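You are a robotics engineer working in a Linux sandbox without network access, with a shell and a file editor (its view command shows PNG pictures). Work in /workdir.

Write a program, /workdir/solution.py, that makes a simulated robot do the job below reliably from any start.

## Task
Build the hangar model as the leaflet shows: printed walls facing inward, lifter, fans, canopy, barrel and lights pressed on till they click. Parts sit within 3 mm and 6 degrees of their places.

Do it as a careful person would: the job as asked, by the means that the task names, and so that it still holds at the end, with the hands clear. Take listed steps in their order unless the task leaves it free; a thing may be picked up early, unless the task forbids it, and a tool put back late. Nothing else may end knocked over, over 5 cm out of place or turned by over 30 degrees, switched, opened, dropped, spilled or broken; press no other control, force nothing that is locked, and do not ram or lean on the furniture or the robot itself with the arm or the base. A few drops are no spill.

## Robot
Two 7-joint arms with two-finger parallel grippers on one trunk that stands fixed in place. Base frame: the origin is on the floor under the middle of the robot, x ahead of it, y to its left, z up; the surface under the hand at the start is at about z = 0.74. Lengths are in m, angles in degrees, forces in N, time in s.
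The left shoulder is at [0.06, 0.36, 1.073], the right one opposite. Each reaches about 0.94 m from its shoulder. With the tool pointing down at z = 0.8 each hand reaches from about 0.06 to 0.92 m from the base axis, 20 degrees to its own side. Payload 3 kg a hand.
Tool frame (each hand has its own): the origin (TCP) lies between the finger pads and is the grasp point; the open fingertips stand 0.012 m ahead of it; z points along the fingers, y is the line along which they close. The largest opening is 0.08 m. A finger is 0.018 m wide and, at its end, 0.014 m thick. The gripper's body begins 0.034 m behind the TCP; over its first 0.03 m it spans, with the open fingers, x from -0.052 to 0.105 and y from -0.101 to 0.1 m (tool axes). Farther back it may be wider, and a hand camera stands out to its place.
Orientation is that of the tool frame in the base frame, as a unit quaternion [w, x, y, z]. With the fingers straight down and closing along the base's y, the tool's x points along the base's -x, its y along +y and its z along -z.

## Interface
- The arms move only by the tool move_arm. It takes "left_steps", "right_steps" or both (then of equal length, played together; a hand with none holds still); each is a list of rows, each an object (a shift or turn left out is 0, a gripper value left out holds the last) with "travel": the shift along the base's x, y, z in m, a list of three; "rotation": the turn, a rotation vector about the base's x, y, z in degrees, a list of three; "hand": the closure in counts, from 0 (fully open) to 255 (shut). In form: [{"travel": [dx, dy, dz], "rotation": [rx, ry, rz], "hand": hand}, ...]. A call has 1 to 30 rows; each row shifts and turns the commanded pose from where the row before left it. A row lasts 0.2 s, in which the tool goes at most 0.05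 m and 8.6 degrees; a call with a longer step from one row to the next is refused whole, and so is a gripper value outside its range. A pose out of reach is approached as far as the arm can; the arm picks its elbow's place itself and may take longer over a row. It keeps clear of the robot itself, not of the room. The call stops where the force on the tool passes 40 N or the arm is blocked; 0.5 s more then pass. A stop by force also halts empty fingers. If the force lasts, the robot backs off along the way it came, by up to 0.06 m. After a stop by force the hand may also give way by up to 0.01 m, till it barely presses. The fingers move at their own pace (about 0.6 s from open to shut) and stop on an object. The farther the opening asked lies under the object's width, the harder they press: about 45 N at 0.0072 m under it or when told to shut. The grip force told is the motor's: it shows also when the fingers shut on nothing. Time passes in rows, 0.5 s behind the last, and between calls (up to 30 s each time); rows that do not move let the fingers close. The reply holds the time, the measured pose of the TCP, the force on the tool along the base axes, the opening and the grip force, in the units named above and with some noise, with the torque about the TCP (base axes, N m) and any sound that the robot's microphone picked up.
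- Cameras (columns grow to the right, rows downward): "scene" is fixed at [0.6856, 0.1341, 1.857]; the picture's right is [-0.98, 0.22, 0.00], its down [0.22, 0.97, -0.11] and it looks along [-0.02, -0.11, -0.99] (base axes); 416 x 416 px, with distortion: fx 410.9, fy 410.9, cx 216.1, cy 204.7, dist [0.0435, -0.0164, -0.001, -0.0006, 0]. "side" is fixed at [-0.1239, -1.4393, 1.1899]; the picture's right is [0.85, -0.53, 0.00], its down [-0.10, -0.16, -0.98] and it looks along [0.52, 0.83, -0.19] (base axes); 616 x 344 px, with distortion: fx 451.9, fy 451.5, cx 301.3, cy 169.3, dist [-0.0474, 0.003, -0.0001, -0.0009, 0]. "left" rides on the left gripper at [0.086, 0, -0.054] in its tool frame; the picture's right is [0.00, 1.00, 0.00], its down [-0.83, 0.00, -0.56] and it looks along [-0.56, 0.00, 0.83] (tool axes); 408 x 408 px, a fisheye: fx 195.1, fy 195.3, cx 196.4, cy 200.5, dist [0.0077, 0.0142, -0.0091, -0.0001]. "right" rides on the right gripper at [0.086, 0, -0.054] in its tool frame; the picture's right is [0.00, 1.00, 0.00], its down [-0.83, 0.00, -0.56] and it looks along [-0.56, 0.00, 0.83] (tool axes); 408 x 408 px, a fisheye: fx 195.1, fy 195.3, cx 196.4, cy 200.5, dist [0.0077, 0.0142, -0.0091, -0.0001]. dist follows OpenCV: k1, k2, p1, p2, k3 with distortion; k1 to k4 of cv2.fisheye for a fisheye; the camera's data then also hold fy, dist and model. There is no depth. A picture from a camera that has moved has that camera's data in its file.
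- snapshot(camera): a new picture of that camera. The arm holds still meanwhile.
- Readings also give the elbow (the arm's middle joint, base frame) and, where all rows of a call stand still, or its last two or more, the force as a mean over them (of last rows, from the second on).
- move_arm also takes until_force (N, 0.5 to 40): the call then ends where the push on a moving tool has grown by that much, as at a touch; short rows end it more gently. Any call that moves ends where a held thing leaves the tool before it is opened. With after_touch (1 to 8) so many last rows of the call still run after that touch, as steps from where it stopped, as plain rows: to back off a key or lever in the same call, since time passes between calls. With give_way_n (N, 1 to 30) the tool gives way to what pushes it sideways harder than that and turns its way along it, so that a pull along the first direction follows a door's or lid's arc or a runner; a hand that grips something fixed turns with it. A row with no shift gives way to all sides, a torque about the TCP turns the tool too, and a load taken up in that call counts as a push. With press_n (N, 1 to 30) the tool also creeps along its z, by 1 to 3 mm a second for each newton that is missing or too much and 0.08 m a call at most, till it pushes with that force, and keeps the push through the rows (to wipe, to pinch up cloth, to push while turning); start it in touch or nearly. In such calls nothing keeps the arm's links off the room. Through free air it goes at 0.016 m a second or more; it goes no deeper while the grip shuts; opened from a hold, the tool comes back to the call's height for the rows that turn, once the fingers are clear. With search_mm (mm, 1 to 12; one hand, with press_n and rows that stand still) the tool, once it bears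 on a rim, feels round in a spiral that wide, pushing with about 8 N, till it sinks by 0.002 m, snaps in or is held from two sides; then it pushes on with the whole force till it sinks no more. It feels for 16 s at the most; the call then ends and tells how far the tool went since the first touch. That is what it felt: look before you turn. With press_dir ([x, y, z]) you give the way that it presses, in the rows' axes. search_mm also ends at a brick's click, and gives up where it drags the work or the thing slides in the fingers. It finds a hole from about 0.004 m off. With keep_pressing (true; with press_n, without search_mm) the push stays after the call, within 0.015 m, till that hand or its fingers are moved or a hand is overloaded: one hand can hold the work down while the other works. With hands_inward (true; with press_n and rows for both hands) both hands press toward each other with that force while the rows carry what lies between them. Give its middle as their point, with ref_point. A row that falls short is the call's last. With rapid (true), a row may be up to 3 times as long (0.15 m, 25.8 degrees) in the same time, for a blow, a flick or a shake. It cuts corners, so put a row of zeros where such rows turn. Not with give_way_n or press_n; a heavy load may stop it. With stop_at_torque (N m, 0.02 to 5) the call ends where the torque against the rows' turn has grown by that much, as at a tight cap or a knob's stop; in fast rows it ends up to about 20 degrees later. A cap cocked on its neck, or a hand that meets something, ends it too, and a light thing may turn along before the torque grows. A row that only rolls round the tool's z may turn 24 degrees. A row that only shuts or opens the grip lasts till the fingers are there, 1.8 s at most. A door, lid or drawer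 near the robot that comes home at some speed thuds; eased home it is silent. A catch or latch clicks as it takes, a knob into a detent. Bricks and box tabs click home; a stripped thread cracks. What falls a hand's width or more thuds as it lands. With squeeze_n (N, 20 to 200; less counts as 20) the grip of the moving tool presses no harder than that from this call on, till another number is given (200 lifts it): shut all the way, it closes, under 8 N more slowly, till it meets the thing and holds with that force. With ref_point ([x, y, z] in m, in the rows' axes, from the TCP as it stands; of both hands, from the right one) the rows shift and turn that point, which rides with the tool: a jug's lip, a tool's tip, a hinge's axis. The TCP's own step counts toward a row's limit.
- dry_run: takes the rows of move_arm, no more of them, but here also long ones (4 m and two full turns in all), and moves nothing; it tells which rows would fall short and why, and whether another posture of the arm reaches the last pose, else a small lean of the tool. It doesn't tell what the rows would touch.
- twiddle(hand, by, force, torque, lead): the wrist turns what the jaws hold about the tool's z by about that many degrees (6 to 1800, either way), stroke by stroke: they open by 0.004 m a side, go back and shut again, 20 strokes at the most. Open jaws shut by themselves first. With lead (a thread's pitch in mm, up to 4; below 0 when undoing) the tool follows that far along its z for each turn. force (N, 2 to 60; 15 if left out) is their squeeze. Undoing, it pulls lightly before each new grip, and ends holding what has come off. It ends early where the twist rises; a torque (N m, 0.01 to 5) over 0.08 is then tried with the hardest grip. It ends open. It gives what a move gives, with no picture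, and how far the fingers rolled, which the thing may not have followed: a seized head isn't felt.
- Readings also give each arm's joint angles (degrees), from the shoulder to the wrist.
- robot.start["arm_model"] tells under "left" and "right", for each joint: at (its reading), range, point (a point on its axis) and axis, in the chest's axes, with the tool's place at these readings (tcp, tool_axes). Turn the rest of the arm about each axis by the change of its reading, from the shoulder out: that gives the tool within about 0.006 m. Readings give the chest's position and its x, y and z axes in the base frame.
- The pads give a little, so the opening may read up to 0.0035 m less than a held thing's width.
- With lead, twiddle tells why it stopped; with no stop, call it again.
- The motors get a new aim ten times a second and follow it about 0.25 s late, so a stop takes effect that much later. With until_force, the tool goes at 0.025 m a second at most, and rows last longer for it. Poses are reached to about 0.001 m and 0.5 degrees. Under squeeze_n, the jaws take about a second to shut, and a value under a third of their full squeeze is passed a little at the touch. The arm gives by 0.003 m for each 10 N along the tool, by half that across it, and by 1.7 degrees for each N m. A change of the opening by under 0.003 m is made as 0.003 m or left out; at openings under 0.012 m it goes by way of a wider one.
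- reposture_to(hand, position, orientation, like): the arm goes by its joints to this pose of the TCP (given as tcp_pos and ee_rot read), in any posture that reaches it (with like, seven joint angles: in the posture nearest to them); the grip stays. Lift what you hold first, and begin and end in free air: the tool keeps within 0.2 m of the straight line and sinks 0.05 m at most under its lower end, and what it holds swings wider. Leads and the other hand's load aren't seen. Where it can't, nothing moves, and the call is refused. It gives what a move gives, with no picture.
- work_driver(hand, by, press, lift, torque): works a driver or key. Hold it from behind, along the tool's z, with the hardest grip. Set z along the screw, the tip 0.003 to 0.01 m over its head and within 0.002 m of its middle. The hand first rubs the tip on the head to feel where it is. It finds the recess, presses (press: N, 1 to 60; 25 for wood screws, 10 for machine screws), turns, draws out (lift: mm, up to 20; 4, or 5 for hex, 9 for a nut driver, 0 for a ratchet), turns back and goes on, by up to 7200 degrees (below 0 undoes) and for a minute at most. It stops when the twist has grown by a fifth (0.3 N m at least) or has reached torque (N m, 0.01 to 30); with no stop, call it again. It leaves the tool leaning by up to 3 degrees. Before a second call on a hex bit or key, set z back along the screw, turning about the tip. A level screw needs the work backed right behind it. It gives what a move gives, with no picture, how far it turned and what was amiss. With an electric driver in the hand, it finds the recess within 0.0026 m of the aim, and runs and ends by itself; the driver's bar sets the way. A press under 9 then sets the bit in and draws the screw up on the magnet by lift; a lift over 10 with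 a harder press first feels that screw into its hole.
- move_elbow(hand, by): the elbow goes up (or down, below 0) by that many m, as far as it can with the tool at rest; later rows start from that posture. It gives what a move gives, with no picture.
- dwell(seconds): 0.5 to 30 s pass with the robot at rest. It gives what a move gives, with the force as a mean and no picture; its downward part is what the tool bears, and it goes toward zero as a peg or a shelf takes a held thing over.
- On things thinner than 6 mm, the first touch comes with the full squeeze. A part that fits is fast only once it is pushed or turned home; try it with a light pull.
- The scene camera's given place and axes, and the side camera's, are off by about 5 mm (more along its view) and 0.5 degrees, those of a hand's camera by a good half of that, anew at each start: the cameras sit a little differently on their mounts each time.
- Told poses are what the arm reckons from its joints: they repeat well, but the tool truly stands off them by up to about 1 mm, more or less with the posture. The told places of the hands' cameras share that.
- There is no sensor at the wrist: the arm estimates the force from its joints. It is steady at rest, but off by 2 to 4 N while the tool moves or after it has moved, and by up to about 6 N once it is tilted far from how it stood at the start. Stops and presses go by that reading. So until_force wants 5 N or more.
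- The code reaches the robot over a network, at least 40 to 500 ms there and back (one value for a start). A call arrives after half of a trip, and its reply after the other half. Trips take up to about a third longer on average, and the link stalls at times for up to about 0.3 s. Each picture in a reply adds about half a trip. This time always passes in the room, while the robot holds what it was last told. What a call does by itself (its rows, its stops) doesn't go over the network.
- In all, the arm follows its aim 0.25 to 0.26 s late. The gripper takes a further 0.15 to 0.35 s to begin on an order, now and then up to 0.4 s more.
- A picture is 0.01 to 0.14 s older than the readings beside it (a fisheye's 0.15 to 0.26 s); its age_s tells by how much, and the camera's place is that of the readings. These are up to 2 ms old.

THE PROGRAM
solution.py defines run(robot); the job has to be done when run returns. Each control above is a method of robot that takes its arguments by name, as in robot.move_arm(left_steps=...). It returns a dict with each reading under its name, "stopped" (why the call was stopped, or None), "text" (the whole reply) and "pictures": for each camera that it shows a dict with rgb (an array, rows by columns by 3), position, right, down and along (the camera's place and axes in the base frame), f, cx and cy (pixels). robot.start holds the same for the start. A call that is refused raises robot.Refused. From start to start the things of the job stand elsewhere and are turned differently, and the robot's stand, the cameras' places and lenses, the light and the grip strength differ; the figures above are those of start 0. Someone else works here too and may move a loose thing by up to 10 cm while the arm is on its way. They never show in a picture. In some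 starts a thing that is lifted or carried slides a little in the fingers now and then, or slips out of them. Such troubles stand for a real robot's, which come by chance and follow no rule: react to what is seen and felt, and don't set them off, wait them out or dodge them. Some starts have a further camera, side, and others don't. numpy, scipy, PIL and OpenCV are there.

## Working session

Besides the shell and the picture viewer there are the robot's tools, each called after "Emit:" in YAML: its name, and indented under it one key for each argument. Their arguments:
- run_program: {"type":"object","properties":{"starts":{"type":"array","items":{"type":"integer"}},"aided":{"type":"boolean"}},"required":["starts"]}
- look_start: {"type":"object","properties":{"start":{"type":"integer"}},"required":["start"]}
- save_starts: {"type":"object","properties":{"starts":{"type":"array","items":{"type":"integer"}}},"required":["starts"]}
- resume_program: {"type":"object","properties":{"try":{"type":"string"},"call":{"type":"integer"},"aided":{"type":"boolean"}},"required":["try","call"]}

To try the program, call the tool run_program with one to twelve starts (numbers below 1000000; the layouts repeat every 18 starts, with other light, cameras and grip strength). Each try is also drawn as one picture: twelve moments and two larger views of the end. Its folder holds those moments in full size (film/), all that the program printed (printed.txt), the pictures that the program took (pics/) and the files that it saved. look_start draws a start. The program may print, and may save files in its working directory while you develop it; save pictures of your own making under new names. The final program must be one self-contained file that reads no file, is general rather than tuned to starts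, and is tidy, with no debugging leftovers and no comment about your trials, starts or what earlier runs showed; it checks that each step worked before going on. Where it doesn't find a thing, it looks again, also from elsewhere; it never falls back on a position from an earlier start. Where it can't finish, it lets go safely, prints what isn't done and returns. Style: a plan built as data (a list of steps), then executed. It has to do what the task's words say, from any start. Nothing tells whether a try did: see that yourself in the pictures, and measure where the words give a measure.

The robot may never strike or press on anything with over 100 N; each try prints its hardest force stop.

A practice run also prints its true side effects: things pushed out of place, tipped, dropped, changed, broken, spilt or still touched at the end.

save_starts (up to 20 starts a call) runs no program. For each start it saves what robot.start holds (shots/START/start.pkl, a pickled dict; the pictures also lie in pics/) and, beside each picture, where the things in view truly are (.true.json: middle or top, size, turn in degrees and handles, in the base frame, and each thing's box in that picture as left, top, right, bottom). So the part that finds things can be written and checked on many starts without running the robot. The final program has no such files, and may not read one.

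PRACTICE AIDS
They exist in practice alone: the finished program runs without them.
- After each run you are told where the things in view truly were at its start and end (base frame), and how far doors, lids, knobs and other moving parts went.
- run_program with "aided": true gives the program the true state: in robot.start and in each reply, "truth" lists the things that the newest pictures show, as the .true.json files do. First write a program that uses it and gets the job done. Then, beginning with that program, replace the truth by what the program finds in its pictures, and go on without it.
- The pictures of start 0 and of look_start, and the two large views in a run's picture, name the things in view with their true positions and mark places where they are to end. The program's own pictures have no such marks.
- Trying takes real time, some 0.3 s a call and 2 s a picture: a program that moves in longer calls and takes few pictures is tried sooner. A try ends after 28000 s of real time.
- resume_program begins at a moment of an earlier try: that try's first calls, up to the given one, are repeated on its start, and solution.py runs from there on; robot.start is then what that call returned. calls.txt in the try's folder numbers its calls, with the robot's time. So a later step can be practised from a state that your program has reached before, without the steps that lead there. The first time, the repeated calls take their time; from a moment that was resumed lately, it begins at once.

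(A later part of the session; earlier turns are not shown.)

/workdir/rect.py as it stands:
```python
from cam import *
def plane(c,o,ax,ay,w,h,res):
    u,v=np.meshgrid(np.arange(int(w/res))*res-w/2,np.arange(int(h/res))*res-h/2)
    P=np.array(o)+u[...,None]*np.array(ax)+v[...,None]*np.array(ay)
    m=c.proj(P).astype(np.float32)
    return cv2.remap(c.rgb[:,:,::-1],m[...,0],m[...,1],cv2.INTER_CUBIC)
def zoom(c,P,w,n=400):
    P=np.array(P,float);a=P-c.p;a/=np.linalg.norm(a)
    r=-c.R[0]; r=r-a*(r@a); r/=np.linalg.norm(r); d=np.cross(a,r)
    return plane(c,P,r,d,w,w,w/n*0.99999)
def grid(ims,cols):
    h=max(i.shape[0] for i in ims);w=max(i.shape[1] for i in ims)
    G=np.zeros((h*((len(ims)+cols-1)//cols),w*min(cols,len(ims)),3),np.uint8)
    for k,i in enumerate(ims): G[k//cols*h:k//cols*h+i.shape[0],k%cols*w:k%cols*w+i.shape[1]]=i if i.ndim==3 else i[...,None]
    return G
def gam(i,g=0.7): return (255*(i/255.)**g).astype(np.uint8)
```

View /workdir/v/a.png

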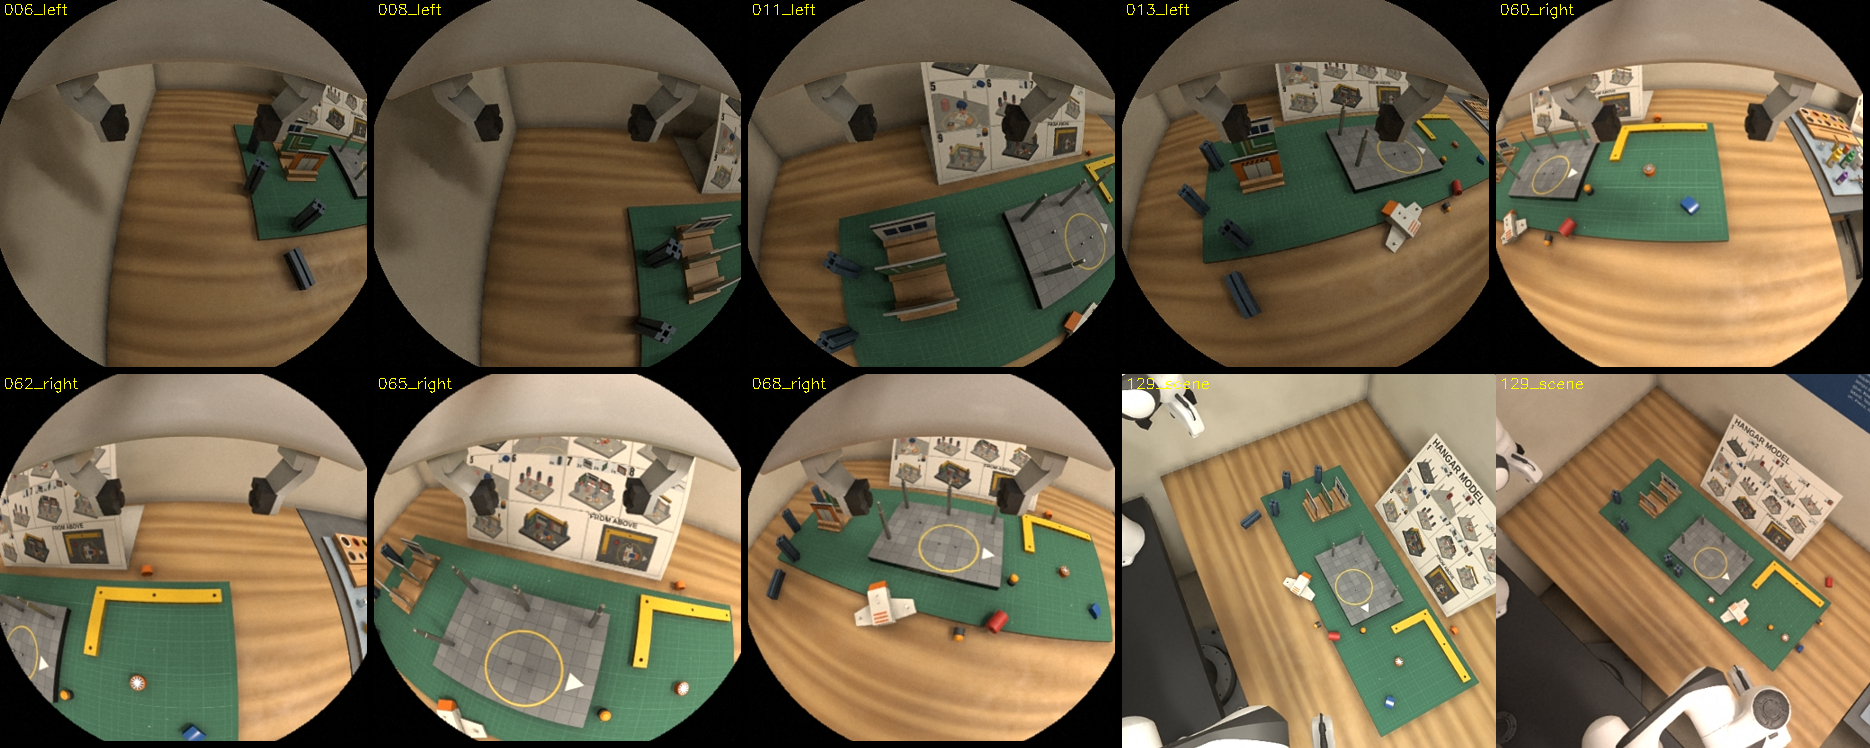

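```bash
cd /workdir; ls; wc -l src/* *.py
```

```text
cam.py
data.py
dev.py
mont.py
pfit.py
pics
rect.py
runs
shots
solution.py
src
start0
t1.py
t2.py
t3.py
t4.py
t5.py
t6.py
tt.py
v
xlib.py
  203 src/p1_geom.py
  148 src/p3_vision.py
   75 src/p5_arm.py
   43 cam.py
    8 data.py
   22 dev.py
   15 mont.py
   22 pfit.py
   16 rect.py
  459 solution.py
   27 t1.py
   30 t2.py
   22 t3.py
   21 t4.py
   10 t5.py
   36 t6.py
   18 tt.py
   31 xlib.py
 1206 total
```

```bash
cd /workdir; cat src/p1_geom.py src/p3_vision.py src/p5_arm.py
```

```text
"""Builds the hangar model of the leaflet with two arms and their hand cameras."""
import itertools
from dataclasses import dataclass, field

import cv2
import numpy as np
from scipy.optimize import least_squares
from scipy.spatial.transform import Rotation

MM = 0.001
X, Y, Z = np.eye(3)
HANDS = ("left", "right")
SIDE = {"left": 1, "right": -1}


# ---------------------------------------------------------------- poses (4 x 4)

def pose(position=(0, 0, 0), axes=np.eye(3)):
    T = np.eye(4)
    T[:3, :3], T[:3, 3] = axes, position
    return T


def turn(axis, degrees):
    return pose(axes=cv2.Rodrigues(np.radians(degrees) * np.asarray(axis, float))[0])


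def inverse(T):
    return pose(-T[:3, :3].T @ T[:3, 3], T[:3, :3].T)


def apply(T, points):
    return np.asarray(points) @ T[:3, :3].T + T[:3, 3]


def shifted(T, by):
    return pose(T[:3, 3] + by, T[:3, :3])


def nudged(T, twist):
    """T moved by a small shift and turn in its own axes."""
    return T @ pose(twist[:3], cv2.Rodrigues(np.asarray(twist[3:], float))[0])


def rotation_vector(axes):
    return Rotation.from_matrix(axes).as_rotvec()


def twist_between(A, B):
    D = inverse(A) @ B
    return np.r_[D[:3, 3], rotation_vector(D[:3, :3])]


def gap(A, B):
    """Distance (m) and angle (degrees) between two poses."""
    twist = twist_between(A, B)
    return np.linalg.norm(twist[:3]), np.degrees(np.linalg.norm(twist[3:]))


def unit(v):
    return v / (np.linalg.norm(v, axis=-1, keepdims=True) + 1e-12)


def heading(v):
    return np.degrees(np.arctan2(v[1], v[0]))


def wrapped(degrees):
    return (degrees + 180) % 360 - 180


# ---------------------------------------------------------------- shapes

class Solid:
    """A convex body between two matching loops of corners, given in mm."""

    def __init__(self, lower, upper, paint=None, top_paint=None):
        n = len(lower)
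        self.corners = np.vstack([lower, upper]) * MM
        self.faces = [list(range(n)), list(range(n, 2 * n))]
        self.faces += [[i, (i + 1) % n, (i + 1) % n + n, i + n] for i in range(n)]
        self.paints = [paint, top_paint or paint] + [paint] * n
        self.centre = self.corners.mean(0)
        self.radius = np.linalg.norm(self.corners - self.centre, axis=1).max()
        normals = []
        for face in self.faces:
            loop = self.corners[face]
            normal = unit(np.cross(loop - loop[0], np.roll(loop, -1, 0) - loop[0]).sum(0) / MM ** 2)
            normals.append(normal * np.sign(normal @ (loop.mean(0) - self.centre)))
        self.normals = np.array(normals)
        self.offsets = (self.corners @ self.normals.T).max(0)
        self.edges = [edge for i in range(n) for edge in (
            (i, (i + 1) % n, 0, i + 2), (i + n, (i + 1) % n + n, 1, i + 2), (i, i + n, i + 2, (i - 1) % n + 2))]

    def distance(self, points):
        """How far the points lie outside (below 0: inside); a little short near the edges."""
        return (points @ self.normals.T - self.offsets).max(-1)

    def hides(self, eye, points, grown=0.0):
        """Which of the points the body covers, seen from the eye."""
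        height = self.normals @ eye - self.offsets - grown
        rate = (points - eye) @ self.normals.T
        rate[np.abs(rate) < 1e-12] = 1e-12
        cut = -height / rate
        return np.where(rate < 0, cut, 0).max(1) < np.where(rate > 0, cut, 1).min(1)


def prism(outline, low, high, *paints):
    return Solid([(x, y, low) for x, y in outline], [(x, y, high) for x, y in outline], *paints)


def slab(profile, half_width, *paints):
    return Solid([(x, -half_width, z) for x, z in profile], [(x, half_width, z) for x, z in profile], *paints)


def rectangle(xs, ys):
    return [(xs[0], ys[0]), (xs[1], ys[0]), (xs[1], ys[1]), (xs[0], ys[1])]


def box(xs, ys, zs, *paints):
    return prism(rectangle(xs, ys), *zs, *paints)


def circle(radius, z, at=(0, 0), n=24):
    a = (np.arange(n) + 0.5) * 2 * np.pi / n
    radius *= np.pi / n / np.sin(np.pi / n)
    return np.c_[at[0] + radius * np.cos(a), at[1] + radius * np.sin(a), np.full(n, z)]


def cylinder(radius, zs, *paints, at=(0, 0), top_radius=None, n=24):
    return Solid(circle(radius, zs[0], at, n), circle(top_radius or radius, zs[1], at, n), *paints)


def along(a, b, spacing):
    n = max(1, round(np.linalg.norm(b - a) / spacing))
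    return a + np.outer((np.arange(n) + 0.5) / n, b - a)


@dataclass
class Mark:
    """A line on a face (mm): a thin stroke, or the border of a patch that lies to the line's left."""
    path: object
    tint: tuple
    normal: tuple = (0, 0, 1)
    stroke: bool = False
    closed: bool = True


class Shape:
    """Convex solids with marks, sampled along their edges and over their skin."""

    def __init__(self, solids, marks=(), spacing=1.0, grain=2.5):
        self.solids = solids
        self.corners = np.vstack([solid.corners for solid in solids])
        self.centre = (self.corners.min(0) + self.corners.max(0)) / 2
        self.radius = np.linalg.norm(self.corners - self.centre, axis=1).max()
        self.sample_edges(marks, spacing * MM)
        self.sample_skin(grain * MM)

    def distance(self, points, but=None):
        return np.min([s.distance(points) for s in self.solids if s is not but] + [np.ones(points.shape[:-1])], 0)

    def hides(self, eye, points, grown=0.0):
        return np.any([solid.hides(eye, points, grown) for solid in self.solids], 0)

    def sample_edges(self, marks, spacing):
        rows = []
        for solid in self.solids:
            for i, j, f, g in solid.edges:
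                a, b, n, m = solid.corners[i], solid.corners[j], solid.normals[f], solid.normals[g]
                points = along(a, b, spacing)
                step = (b - a) / len(points)
                for own, other in ((n, m), (m, n)):
                    beyond = points + 0.2 * MM * unit(other - own * (own @ other)) - 0.05 * MM * own
                    points = points[self.distance(beyond, solid) > 0]
                rows += [np.r_[p, step, n, m, 0, 0, 0, n @ m < 0.6, 0] for p in points]
        for mark in marks:
            path = np.array(mark.path, float) * MM
            for a, b in list(zip(path, np.roll(path, -1, 0)))[:None if mark.closed else -1]:
                points = along(a, b, spacing)
                rows += [np.r_[p, (b - a) / len(points), mark.normal, mark.normal, unit(np.array(mark.tint)),
                               1, mark.stroke] for p in points]
        rows = np.array(rows)
        self.edge, self.step, self.face_a, self.face_b, self.tint = (rows[:, k:k + 3] for k in range(0, 15, 3))
        self.sharp, self.stroke = rows[:, 15] > 0, rows[:, 16] > 0

    def sample_skin(self, grain):
        rows, paints = [], []
        for solid in self.solids:
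            for face, normal, paint in zip(solid.faces, solid.normals, solid.paints):
                loop = solid.corners[face]
                u = unit(loop[1] - loop[0])
                axes = np.array([u, np.cross(normal, u)])
                flat = (loop - loop[0]) @ axes.T
                lines = [along(flat[:, [k]].min(0), flat[:, [k]].max(0), grain)[:, 0] for k in (0, 1)]
                points = loop[0] + np.array(list(itertools.product(*lines))) @ axes
                points = points[solid.distance(points) < 1e-6]
                area = cv2.contourArea(np.float32(flat / MM)) * MM ** 2 / max(1, len(points))
                points = points[self.distance(points + 0.1 * MM * normal, solid) > 0]
                rows += [np.r_[p, normal * area] for p in points]
                paints += [paint] * len(points)
        self.skin, self.patch = np.array(rows)[:, :3], np.array(rows)[:, 3:]
        self.paint = np.array(paints)


# ---------------------------------------------------------------- pictures

def told_camera_pose(picture):
    u, _, v = np.linalg.svd(np.array([picture["right"], picture["down"], picture["along"]], float).T)
    return pose(picture["position"], u @ v)


class View:
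    """A picture with its camera. Covers are (shape, pose) of what may stand in front of things."""

    def __init__(self, picture, correction=np.eye(4)):
        self.told = told_camera_pose(picture)
        self.pose = self.told @ correction
        self.focal = np.array([picture["f"], picture.get("fy", picture["f"])], float)
        self.middle = np.array([picture["cx"], picture["cy"]], float)
        self.lens = np.r_[np.asarray(picture.get("dist", []), float), np.zeros(5)]
        self.fisheye = picture.get("model") == "fisheye"
        self.rgb = cv2.GaussianBlur(np.asarray(picture["rgb"], np.float32), (0, 0), 0.7)
        self.covers = []
        self.tool = None

    def pixels(self, points):
        """Pixels of points given in the camera's axes."""
        x, y, z = np.moveaxis(points, -1, 0)
        k = self.lens
        if self.fisheye:
            r = np.hypot(x, y) + 1e-12
            angle = np.minimum(np.arctan2(r, z), 1.5)
            a = angle ** 2
            scale = angle * (1 + a * (k[0] + a * (k[1] + a * (k[2] + a * k[3])))) / r
            u, v = x * scale, y * scale
        else:
            x, y = np.clip(x / np.maximum(z, 1e-6), -1.2, 1.2), np.clip(y / np.maximum(z, 1e-6), -1.2, 1.2)
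            a = x * x + y * y
            scale = 1 + a * (k[0] + a * (k[1] + a * k[4]))
            u = x * scale + 2 * k[2] * x * y + k[3] * (a + 2 * x * x)
            v = y * scale + 2 * k[3] * x * y + k[2] * (a + 2 * y * y)
        return np.stack([u, v], -1) * self.focal + self.middle

    def project(self, points):
        return self.pixels(apply(inverse(self.pose), points))

    def framed(self, pixels, border=4):
        size = np.array(self.rgb.shape[1::-1])
        inside = ((pixels > border) & (pixels < size - 1 - border)).all(-1)
        if self.fisheye:
            inside &= np.linalg.norm((pixels - self.middle) / self.focal, axis=-1) < FISHEYE_RIM
        return inside

    def uncovered(self, points):
        free = np.ones(len(points), bool)
        for shape, T in self.covers:
            back = inverse(T)
            free &= ~shape.hides(apply(back, self.pose[:3, 3]), apply(back, points), COVER_MARGIN)
        return free


FISHEYE_RIM = 1.08
COVER_MARGIN = 1.0 * MM


def sample(image, pixels, how=cv2.INTER_LINEAR):
    pixels = np.float32(pixels)
    return cv2.remap(image, pixels[..., 0], pixels[..., 1], how, borderMode=cv2.BORDER_REPLICATE)


@dataclass
class Matches:
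    """Edge points of a shape, each with the edge found for it in a picture."""
    pixels: np.ndarray
    normals: np.ndarray
    slopes: np.ndarray
    offsets: np.ndarray
    weights: np.ndarray
    lengths: np.ndarray
    index: np.ndarray


def match_edges(view, shape, T, reach):
    """Searches across each visible edge of the shape, up to reach pixels to both sides."""
    to_camera = inverse(view.pose) @ T
    eye = inverse(to_camera)[:3, 3]
    sight = unit(eye - shape.edge)
    a, b = (sight * shape.face_a).sum(1), (sight * shape.face_b).sum(1)
    index = np.flatnonzero((a * b < 0) | (shape.sharp & (np.minimum(a, b) > 0.15)))
    index = index[view.framed(view.pixels(apply(to_camera, shape.edge[index])))]
    index = index[~shape.hides(eye, shape.edge[index], -0.05 * MM)]
    index = index[view.uncovered(apply(T, shape.edge[index]))]
    if len(index) < 4:
        return None
    points = shape.edge[index]
    pixels = view.pixels(apply(to_camera, points))
    rates = (view.pixels(apply(to_camera, points[:, None] + 1e-5 * np.eye(3))) - pixels[:, None]) / 1e-5
    run = np.einsum("nk,nkj->nj", shape.step[index], rates)
    tangents = unit(run)
    normals = np.c_[tangents[:, 1], -tangents[:, 0]]
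    slope = np.einsum("nkj,nj->nk", rates, normals)

    count = int(np.ceil(2 * reach)) + 1
    steps = np.arange(-count - 4, count + 5) / 2
    line = pixels[:, None] + steps[:, None] * normals[:, None]
    colours = sum(sample(view.rgb, line + k * tangents[:, None], cv2.INTER_CUBIC) for k in (-1, 0, 1)) / 3
    rise = colours[:, 6:-2] - colours[:, 2:-6]
    ridge = 2 * colours[:, 4:-4] - colours[:, 8:] - colours[:, :-8]
    tint = shape.tint[index]
    strength = np.einsum("nsc,nc->ns", np.where(shape.stroke[index, None, None], ridge, rise), tint)
    hue = rise - unit(colours[:, 4:-4]) * (rise * unit(colours[:, 4:-4])).sum(2, keepdims=True)
    plain = np.sqrt((rise ** 2).sum(2) + HUE_WEIGHT * (hue ** 2).sum(2))
    strength = np.where(tint.any(1)[:, None], strength, plain)

    before, here, after = strength[:, :-2], strength[:, 1:-1], strength[:, 2:]
    places = steps[5:-5] + 0.25 * (after - before) / np.maximum(2 * here - before - after, 1e-6)
    merit = np.where((here >= before) & (here > after) & (here > 3), here ** 2 / (here ** 2 + 12 ** 2), 0)
    best = (merit * np.exp(-0.5 * (steps[5:-5] / reach) ** 2)).argmax(1)
    rows = np.arange(len(index))
    found = merit[rows, best]
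    return Matches(pixels, normals, np.c_[slope, np.cross(points, slope)], np.where(found > 0, places[rows, best], 0),
                   found, np.minimum(np.linalg.norm(run, axis=1), 4.0), index)


HUE_WEIGHT = 4.0


def fit_edges(views, shape, T, prior=None, reaches=(4, 3, 2, 1.5, 1.5)):
    """Refines a pose on the edges in the views. Gives it with the share of the edges that agree.

    A prior maps a pose to residuals, in standard deviations."""
    share = 0.0
    for reach in reaches:
        found = [m for m in (match_edges(view, shape, T, reach) for view in views) if m]
        if not found:
            return T, 0.0
        slopes, offsets, weights, lengths = (np.concatenate([getattr(m, name) for m in found])
                                             for name in ("slopes", "offsets", "weights", "lengths"))
        stiffness, pull = np.diag([1 / 0.01 ** 2] * 3 + [1 / 0.2 ** 2] * 3), np.zeros(6)
        if prior:
            now = prior(T)
            rates = np.array([prior(nudged(T, 1e-5 * e)) - now for e in np.eye(6)]).T / 1e-5
            stiffness, pull = stiffness + rates.T @ rates, -rates.T @ now
        twist = np.zeros(6)
        for width in (reach, reach / 2, reach / 3, reach / 3):
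            w = weights * lengths / (1 + ((offsets - slopes @ twist) / width) ** 2) ** 2
            twist = np.linalg.solve(stiffness + slopes.T @ (slopes * w[:, None]), pull + slopes.T @ (w * offsets))
        T = nudged(T, twist)
        share = (lengths * weights * np.exp(-0.5 * ((offsets - slopes @ twist) / 0.7) ** 2)).sum() / lengths.sum()
    return T, share


# ---------------------------------------------------------------- the arms

DOWN = turn(Y, 180)
ROW_TRAVEL, ROW_TURN, MAX_ROWS = 0.04, 8.0, 30
FULL_OPENING = 0.08


class Trouble(Exception):
    """Something went otherwise than planned; the step is tried again from what is seen."""


def tool_pose(position, yaw=0.0, pitch=0.0):
    """Fingers down; the camera looks toward the yaw, and the pitch swings the fingers that way."""
    return pose(position) @ turn(Z, yaw) @ turn(Y, -pitch) @ DOWN


def lean_and_yaw(T):
    """Splits a tool's orientation into its lean from straight down (a rotation vector) and its yaw."""
    axis = np.cross(-Z, T[:3, 2])
    lean = unit(axis) * np.arctan2(np.linalg.norm(axis), -T[2, 2])
    return lean, heading(cv2.Rodrigues(-lean)[0] @ -T[:3, 0])


class Arm:
    def __init__(self, robot, hand):
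        self.robot, self.hand, self.side = robot, hand, SIDE[hand]
        self.reply = robot.start
        self.aim = self.tool
        self.mount = inverse(self.tool) @ told_camera_pose(robot.snapshot(camera=hand)["pictures"][hand])
        self.correction = np.eye(4)
        self.heard = []
        model = robot.start["arm_model"][hand] if "arm_model" in robot.start else None
        self.shoulder = np.array([0.06, 0.36 * self.side, 1.073])

    @property
    def tool(self):
        w, x, y, z = self.reply[self.hand + "_ee_rot"]
        return pose(self.reply[self.hand + "_tcp_pos"], Rotation.from_quat([x, y, z, w]).as_matrix())

    @property
    def opening(self):
        return self.reply[self.hand + "_opening"]

    def unwound(self, T):
        lean, yaw = lean_and_yaw(T)
        middle = heading(T[:3, 3] - 0.207 * T[:3, 2] - self.shoulder) - 45 * self.side
        return np.r_[T[:3, 3], lean, middle + wrapped(yaw - middle)]

    def between(self, A, B, travel=ROW_TRAVEL, swing=ROW_TURN):
        a, b = self.unwound(A), self.unwound(B)
        angle = np.degrees(np.linalg.norm(b[3:6] - a[3:6])) + abs(b[6] - a[6])
        n = int(np.ceil(max(np.linalg.norm(b[:3] - a[:3]) / travel, angle / swing, 1)))
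        return [pose(c[:3], cv2.Rodrigues(c[3:6])[0]) @ turn(Z, c[6]) @ DOWN for c in np.linspace(a, b, n + 1)[1:]]

    def rows(self, poses):
        return [{"travel": (B[:3, 3] - A[:3, 3]).tolist(),
                 "rotation": np.degrees(rotation_vector(B[:3, :3] @ A[:3, :3].T)).tolist()}
                for A, B in zip([self.aim] + poses, poses)]

    def move(self, *waypoints, travel=ROW_TRAVEL, rest=0):
        poses = [self.aim]
        for T in waypoints:
            poses += self.between(poses[-1], T, travel)
        poses = poses[1:] + poses[-1:] * rest
        for k in range(0, len(poses), MAX_ROWS):
            part = poses[k:k + MAX_ROWS]
            self.reply = self.robot.move_arm(**{self.hand + "_steps": self.rows(part)})
            self.aim = part[-1]
            d, a = gap(self.aim, self.tool)
            if self.reply["stopped"] or d > 0.005 or a > 3:
                self.aim = self.tool
                return False
        return True
```

```bash
cd /workdir; cat dev.py data.py tt.py t1.py t2.py
```

```text
import glob,json,sys,os
for _f in sorted(glob.glob('/workdir/src/p*.py')): exec(compile(open(_f).read(),_f,'exec'))
np.set_printoptions(precision=4,suppress=True,linewidth=170)
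from rect import grid,gam
def pic(path):
    path=path.replace('.png','')
    d=json.load(open(path+'.json')); d['rgb']=cv2.imread(path+'.png')[:,:,::-1].copy(); return d
def overlay(view,shape,T,size=440,reach=1.5,pad=10,g=0.7,label=None):
    px=view.project(apply(T,shape.corners)); lo=np.maximum(px.min(0)-pad,0); hi=np.minimum(px.max(0)+pad,view.rgb.shape[1::-1])
    c=(lo+hi)/2; s=size/max((hi-lo).max(),10)
    M=np.array([[s,0,size/2-s*c[0]],[0,s,size/2-s*c[1]]])
    if view.fisheye: M=np.array([[-s,0,size/2+s*c[0]],[0,-s,size/2+s*c[1]]])
    im=gam(np.clip(cv2.warpAffine(view.rgb,M,(size,size),flags=cv2.INTER_CUBIC),0,255)[:,:,::-1],g).copy()
    m=match_edges(view,shape,T,reach)
    if m:
        for p,o,w in zip(m.pixels,m.offsets,m.weights):
            q=M@np.r_[p,1]; cv2.circle(im,(int(q[0]*16),int(q[1]*16)),16,(255,255,0) if w>.2 and abs(o)<.7 else (255,0,255),-1,cv2.LINE_AA,4)
    if label: cv2.putText(im,label,(3,14),0,0.45,(0,255,255),1)
    return im
def ortho(view,T,xs,ys,z,res):
    u,v=np.meshgrid(np.arange(xs[0],xs[1],res),np.arange(ys[1],ys[0],-res))
    return np.clip(sample(view.rgb,view.project(apply(T,np.stack([u,v,np.full(u.shape,z)],-1)*MM)),cv2.INTER_CUBIC),0,255)
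from dev import *
STARTS=[0,2,3,4,6,8,9,10,11,13,14,15]
def entries(s):
    d=f'/workdir/runs/008_start{s}'; log=json.load(open(d+'/log.json'))
    fs=[f for f in sorted(glob.glob(d+'/pics/*.png')) if ('left' in f or 'right' in f) and '000_' not in f][2:]
    assert len(fs)==len(log),(len(fs),len(log))
    for e,f in zip(log,fs): e['file']=f; e['tool']=np.array(e['tool']); e['aim']=np.array(e['aim'])
    return log
import json,glob,sys
def truth(s):
    out={}
    for f in glob.glob(f'shots/{s}/pics/*.true.json'):
        for t in json.load(open(f))['things']:
            key=(t['name'],tuple(t.get('centre',t.get('top'))))
            out[key]=t
    return list(out.values())
if __name__=='__main__':
    import collections
    by=collections.defaultdict(list)
    for s in range(18):
        for t in truth(s): by[t['name']].append((s,t))
    for n,l in by.items():
        print('==',n,len(l),set(tuple(t['size']) for s,t in l), set(k for s,t in l for k in t))
        if 'wall panel' in n and 'door' not in n: 
            print([t['yaw'] for s,t in l]); continue
        print(' | '.join(f"{s}:{t['centre'][0]:.3f},{t['centre'][1]:.3f},{t['centre'][2]:.3f} y{t['yaw']:.0f}"+(f" T{t['tilt']}" if t['tilt'] else '') for s,t in l))
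from dev import *
def mk(q):
    rx,ry,rr,gx,gy,ex,ey,t0,t1,th=q
    marks=[Mark(circle(rr,0,(rx,ry),96),(1,.6,-1),stroke=True),Mark([(t0,ry-th,0),(t1,ry,0),(t0,ry+th,0)],(1,1,1))]
    marks+=[Mark([(x+gx,-83,0),(x+gx,83,0)],(-1,-1,-1),stroke=True,closed=False) for x in range(-100,101,20)]
    marks+=[Mark([(-118,y*21.25+gy,0),(118,y*21.25+gy,0)],(-1,-1,-1),stroke=True,closed=False) for y in range(-3,4)]
    return Shape([box((-120-ex,120+ex),(-85-ey,85+ey),(-12,0))],marks,2,20)
q=[20,-24,54,0,0,0,0,82,106,14]
S=mk(q)
import pickle
out={}
for h in HANDS:
    fs=sorted(glob.glob(f'runs/005_start1/pics/*{h}.png'))[1:8]
    out[h]=[]
    for f in fs:
        v=View(pic(f)); T0=pose((.663,-.09,.763))@turn(Z,-90)
        T,sh=fit_edges([v],S,T0,reaches=(8,6,4,3,2,1.5,1.5))
        m=match_edges(v,S,T,1.5); P=S.edge[m.index]/MM; ok=(m.weights>.1)&(abs(m.offsets)<1)
        st=S.stroke[m.index]; tint=S.tint[m.index]
        d=m.slopes[:,:2]*(m.offsets/(m.slopes[:,:2]**2).sum(1))[:,None]/MM
        ring=ok&st&(tint[:,0]>0); gr=ok&st&(tint[:,0]<0); vert=abs(S.step[m.index][:,0])<1e-6
        rad=unit(P[ring,:2]-q[:2]); sol=np.linalg.lstsq(np.c_[rad,np.ones(len(rad))],(d[ring]*rad).sum(1),rcond=None)[0]
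        top=ok&~tint.any(1)&(abs(P[:,2])<.01)
        f2=lambda a:np.round(np.median(a),2) if len(a) else None
        print(f[-13:],round(sh,2),T[:3,3],np.degrees(twist_between(T0,T)[3:]).round(2),'ring',sol.round(2),'grid',f2(d[gr&vert,0]),f2(d[gr&~vert,1]),'edge',f2(d[top&(P[:,0]<-119.9),0]),f2(d[top&(P[:,0]>119.9),0]),f2(d[top&(P[:,1]<-84.9),1]),f2(d[top&(P[:,1]>84.9),1]),'rms',m.offsets[ring].std().round(2),m.offsets[gr].std().round(2))
        out[h].append((f,T))
pickle.dump(out,open('v/b.pkl','wb'))
from dev import *
import pickle
out=pickle.load(open('v/b.pkl','rb'))
exec(open('t1.py').read().split('import pickle')[0].split('\n',1)[1])
cal={}
import collections; lines=collections.defaultdict(list)
for h in HANDS:
    L=[(View(pic(f)),T) for f,T in out[h][:6]]
    T0=pose((.663,-.09,.763))@turn(Z,-90)
    def res(x):
        C=nudged(np.eye(4),x[:6]);B=nudged(T0,x[6:12]); r=[]
        for v,T in L:
            rel=inverse(v.told)@T; rel[:3,3]*=1+x[12]
            r.append(twist_between(B,v.told@C@rel)/np.r_[[3e-4]*3,[1.5e-3]*3])
        return np.concatenate(r)
    x=least_squares(res,np.zeros(13)).x
    print(h,'cam',x[:3]/MM,np.degrees(x[3:6]),'base',nudged(T0,x[6:12])[:3,3],np.degrees(x[9:12]),'scale',x[12])
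    print((res(x).reshape(-1,6)*np.r_[[.3]*3,[.086]*3]).round(2))
    cal[h]=nudged(np.eye(4),x[:6])
    for v,T in L:
        m=match_edges(v,S,T,1.5); P=S.edge[m.index]/MM; ok=(m.weights>.1)
        d=m.slopes[:,:2]*(m.offsets/(m.slopes[:,:2]**2).sum(1))[:,None]/MM
        for k in np.flatnonzero(ok):
            i=m.index[k]
            if S.stroke[i] and S.tint[i,0]<0:
                a=0 if abs(S.step[i,0])<1e-6 else 1
                lines[(a,round(P[k,a],2))].append(d[k,a])
            elif not S.stroke[i] and S.tint[i,0]>0: lines[(2,round(heading(S.step[i])))].append(d[k]@unit(np.cross(S.step[i],Z))[:2])
print({k:round(float(np.median(v)),2) for k,v in sorted(lines.items())}.__repr__().replace('np.float64',''))
pickle.dump(cal,open('v/cal1.pkl','wb'))
```

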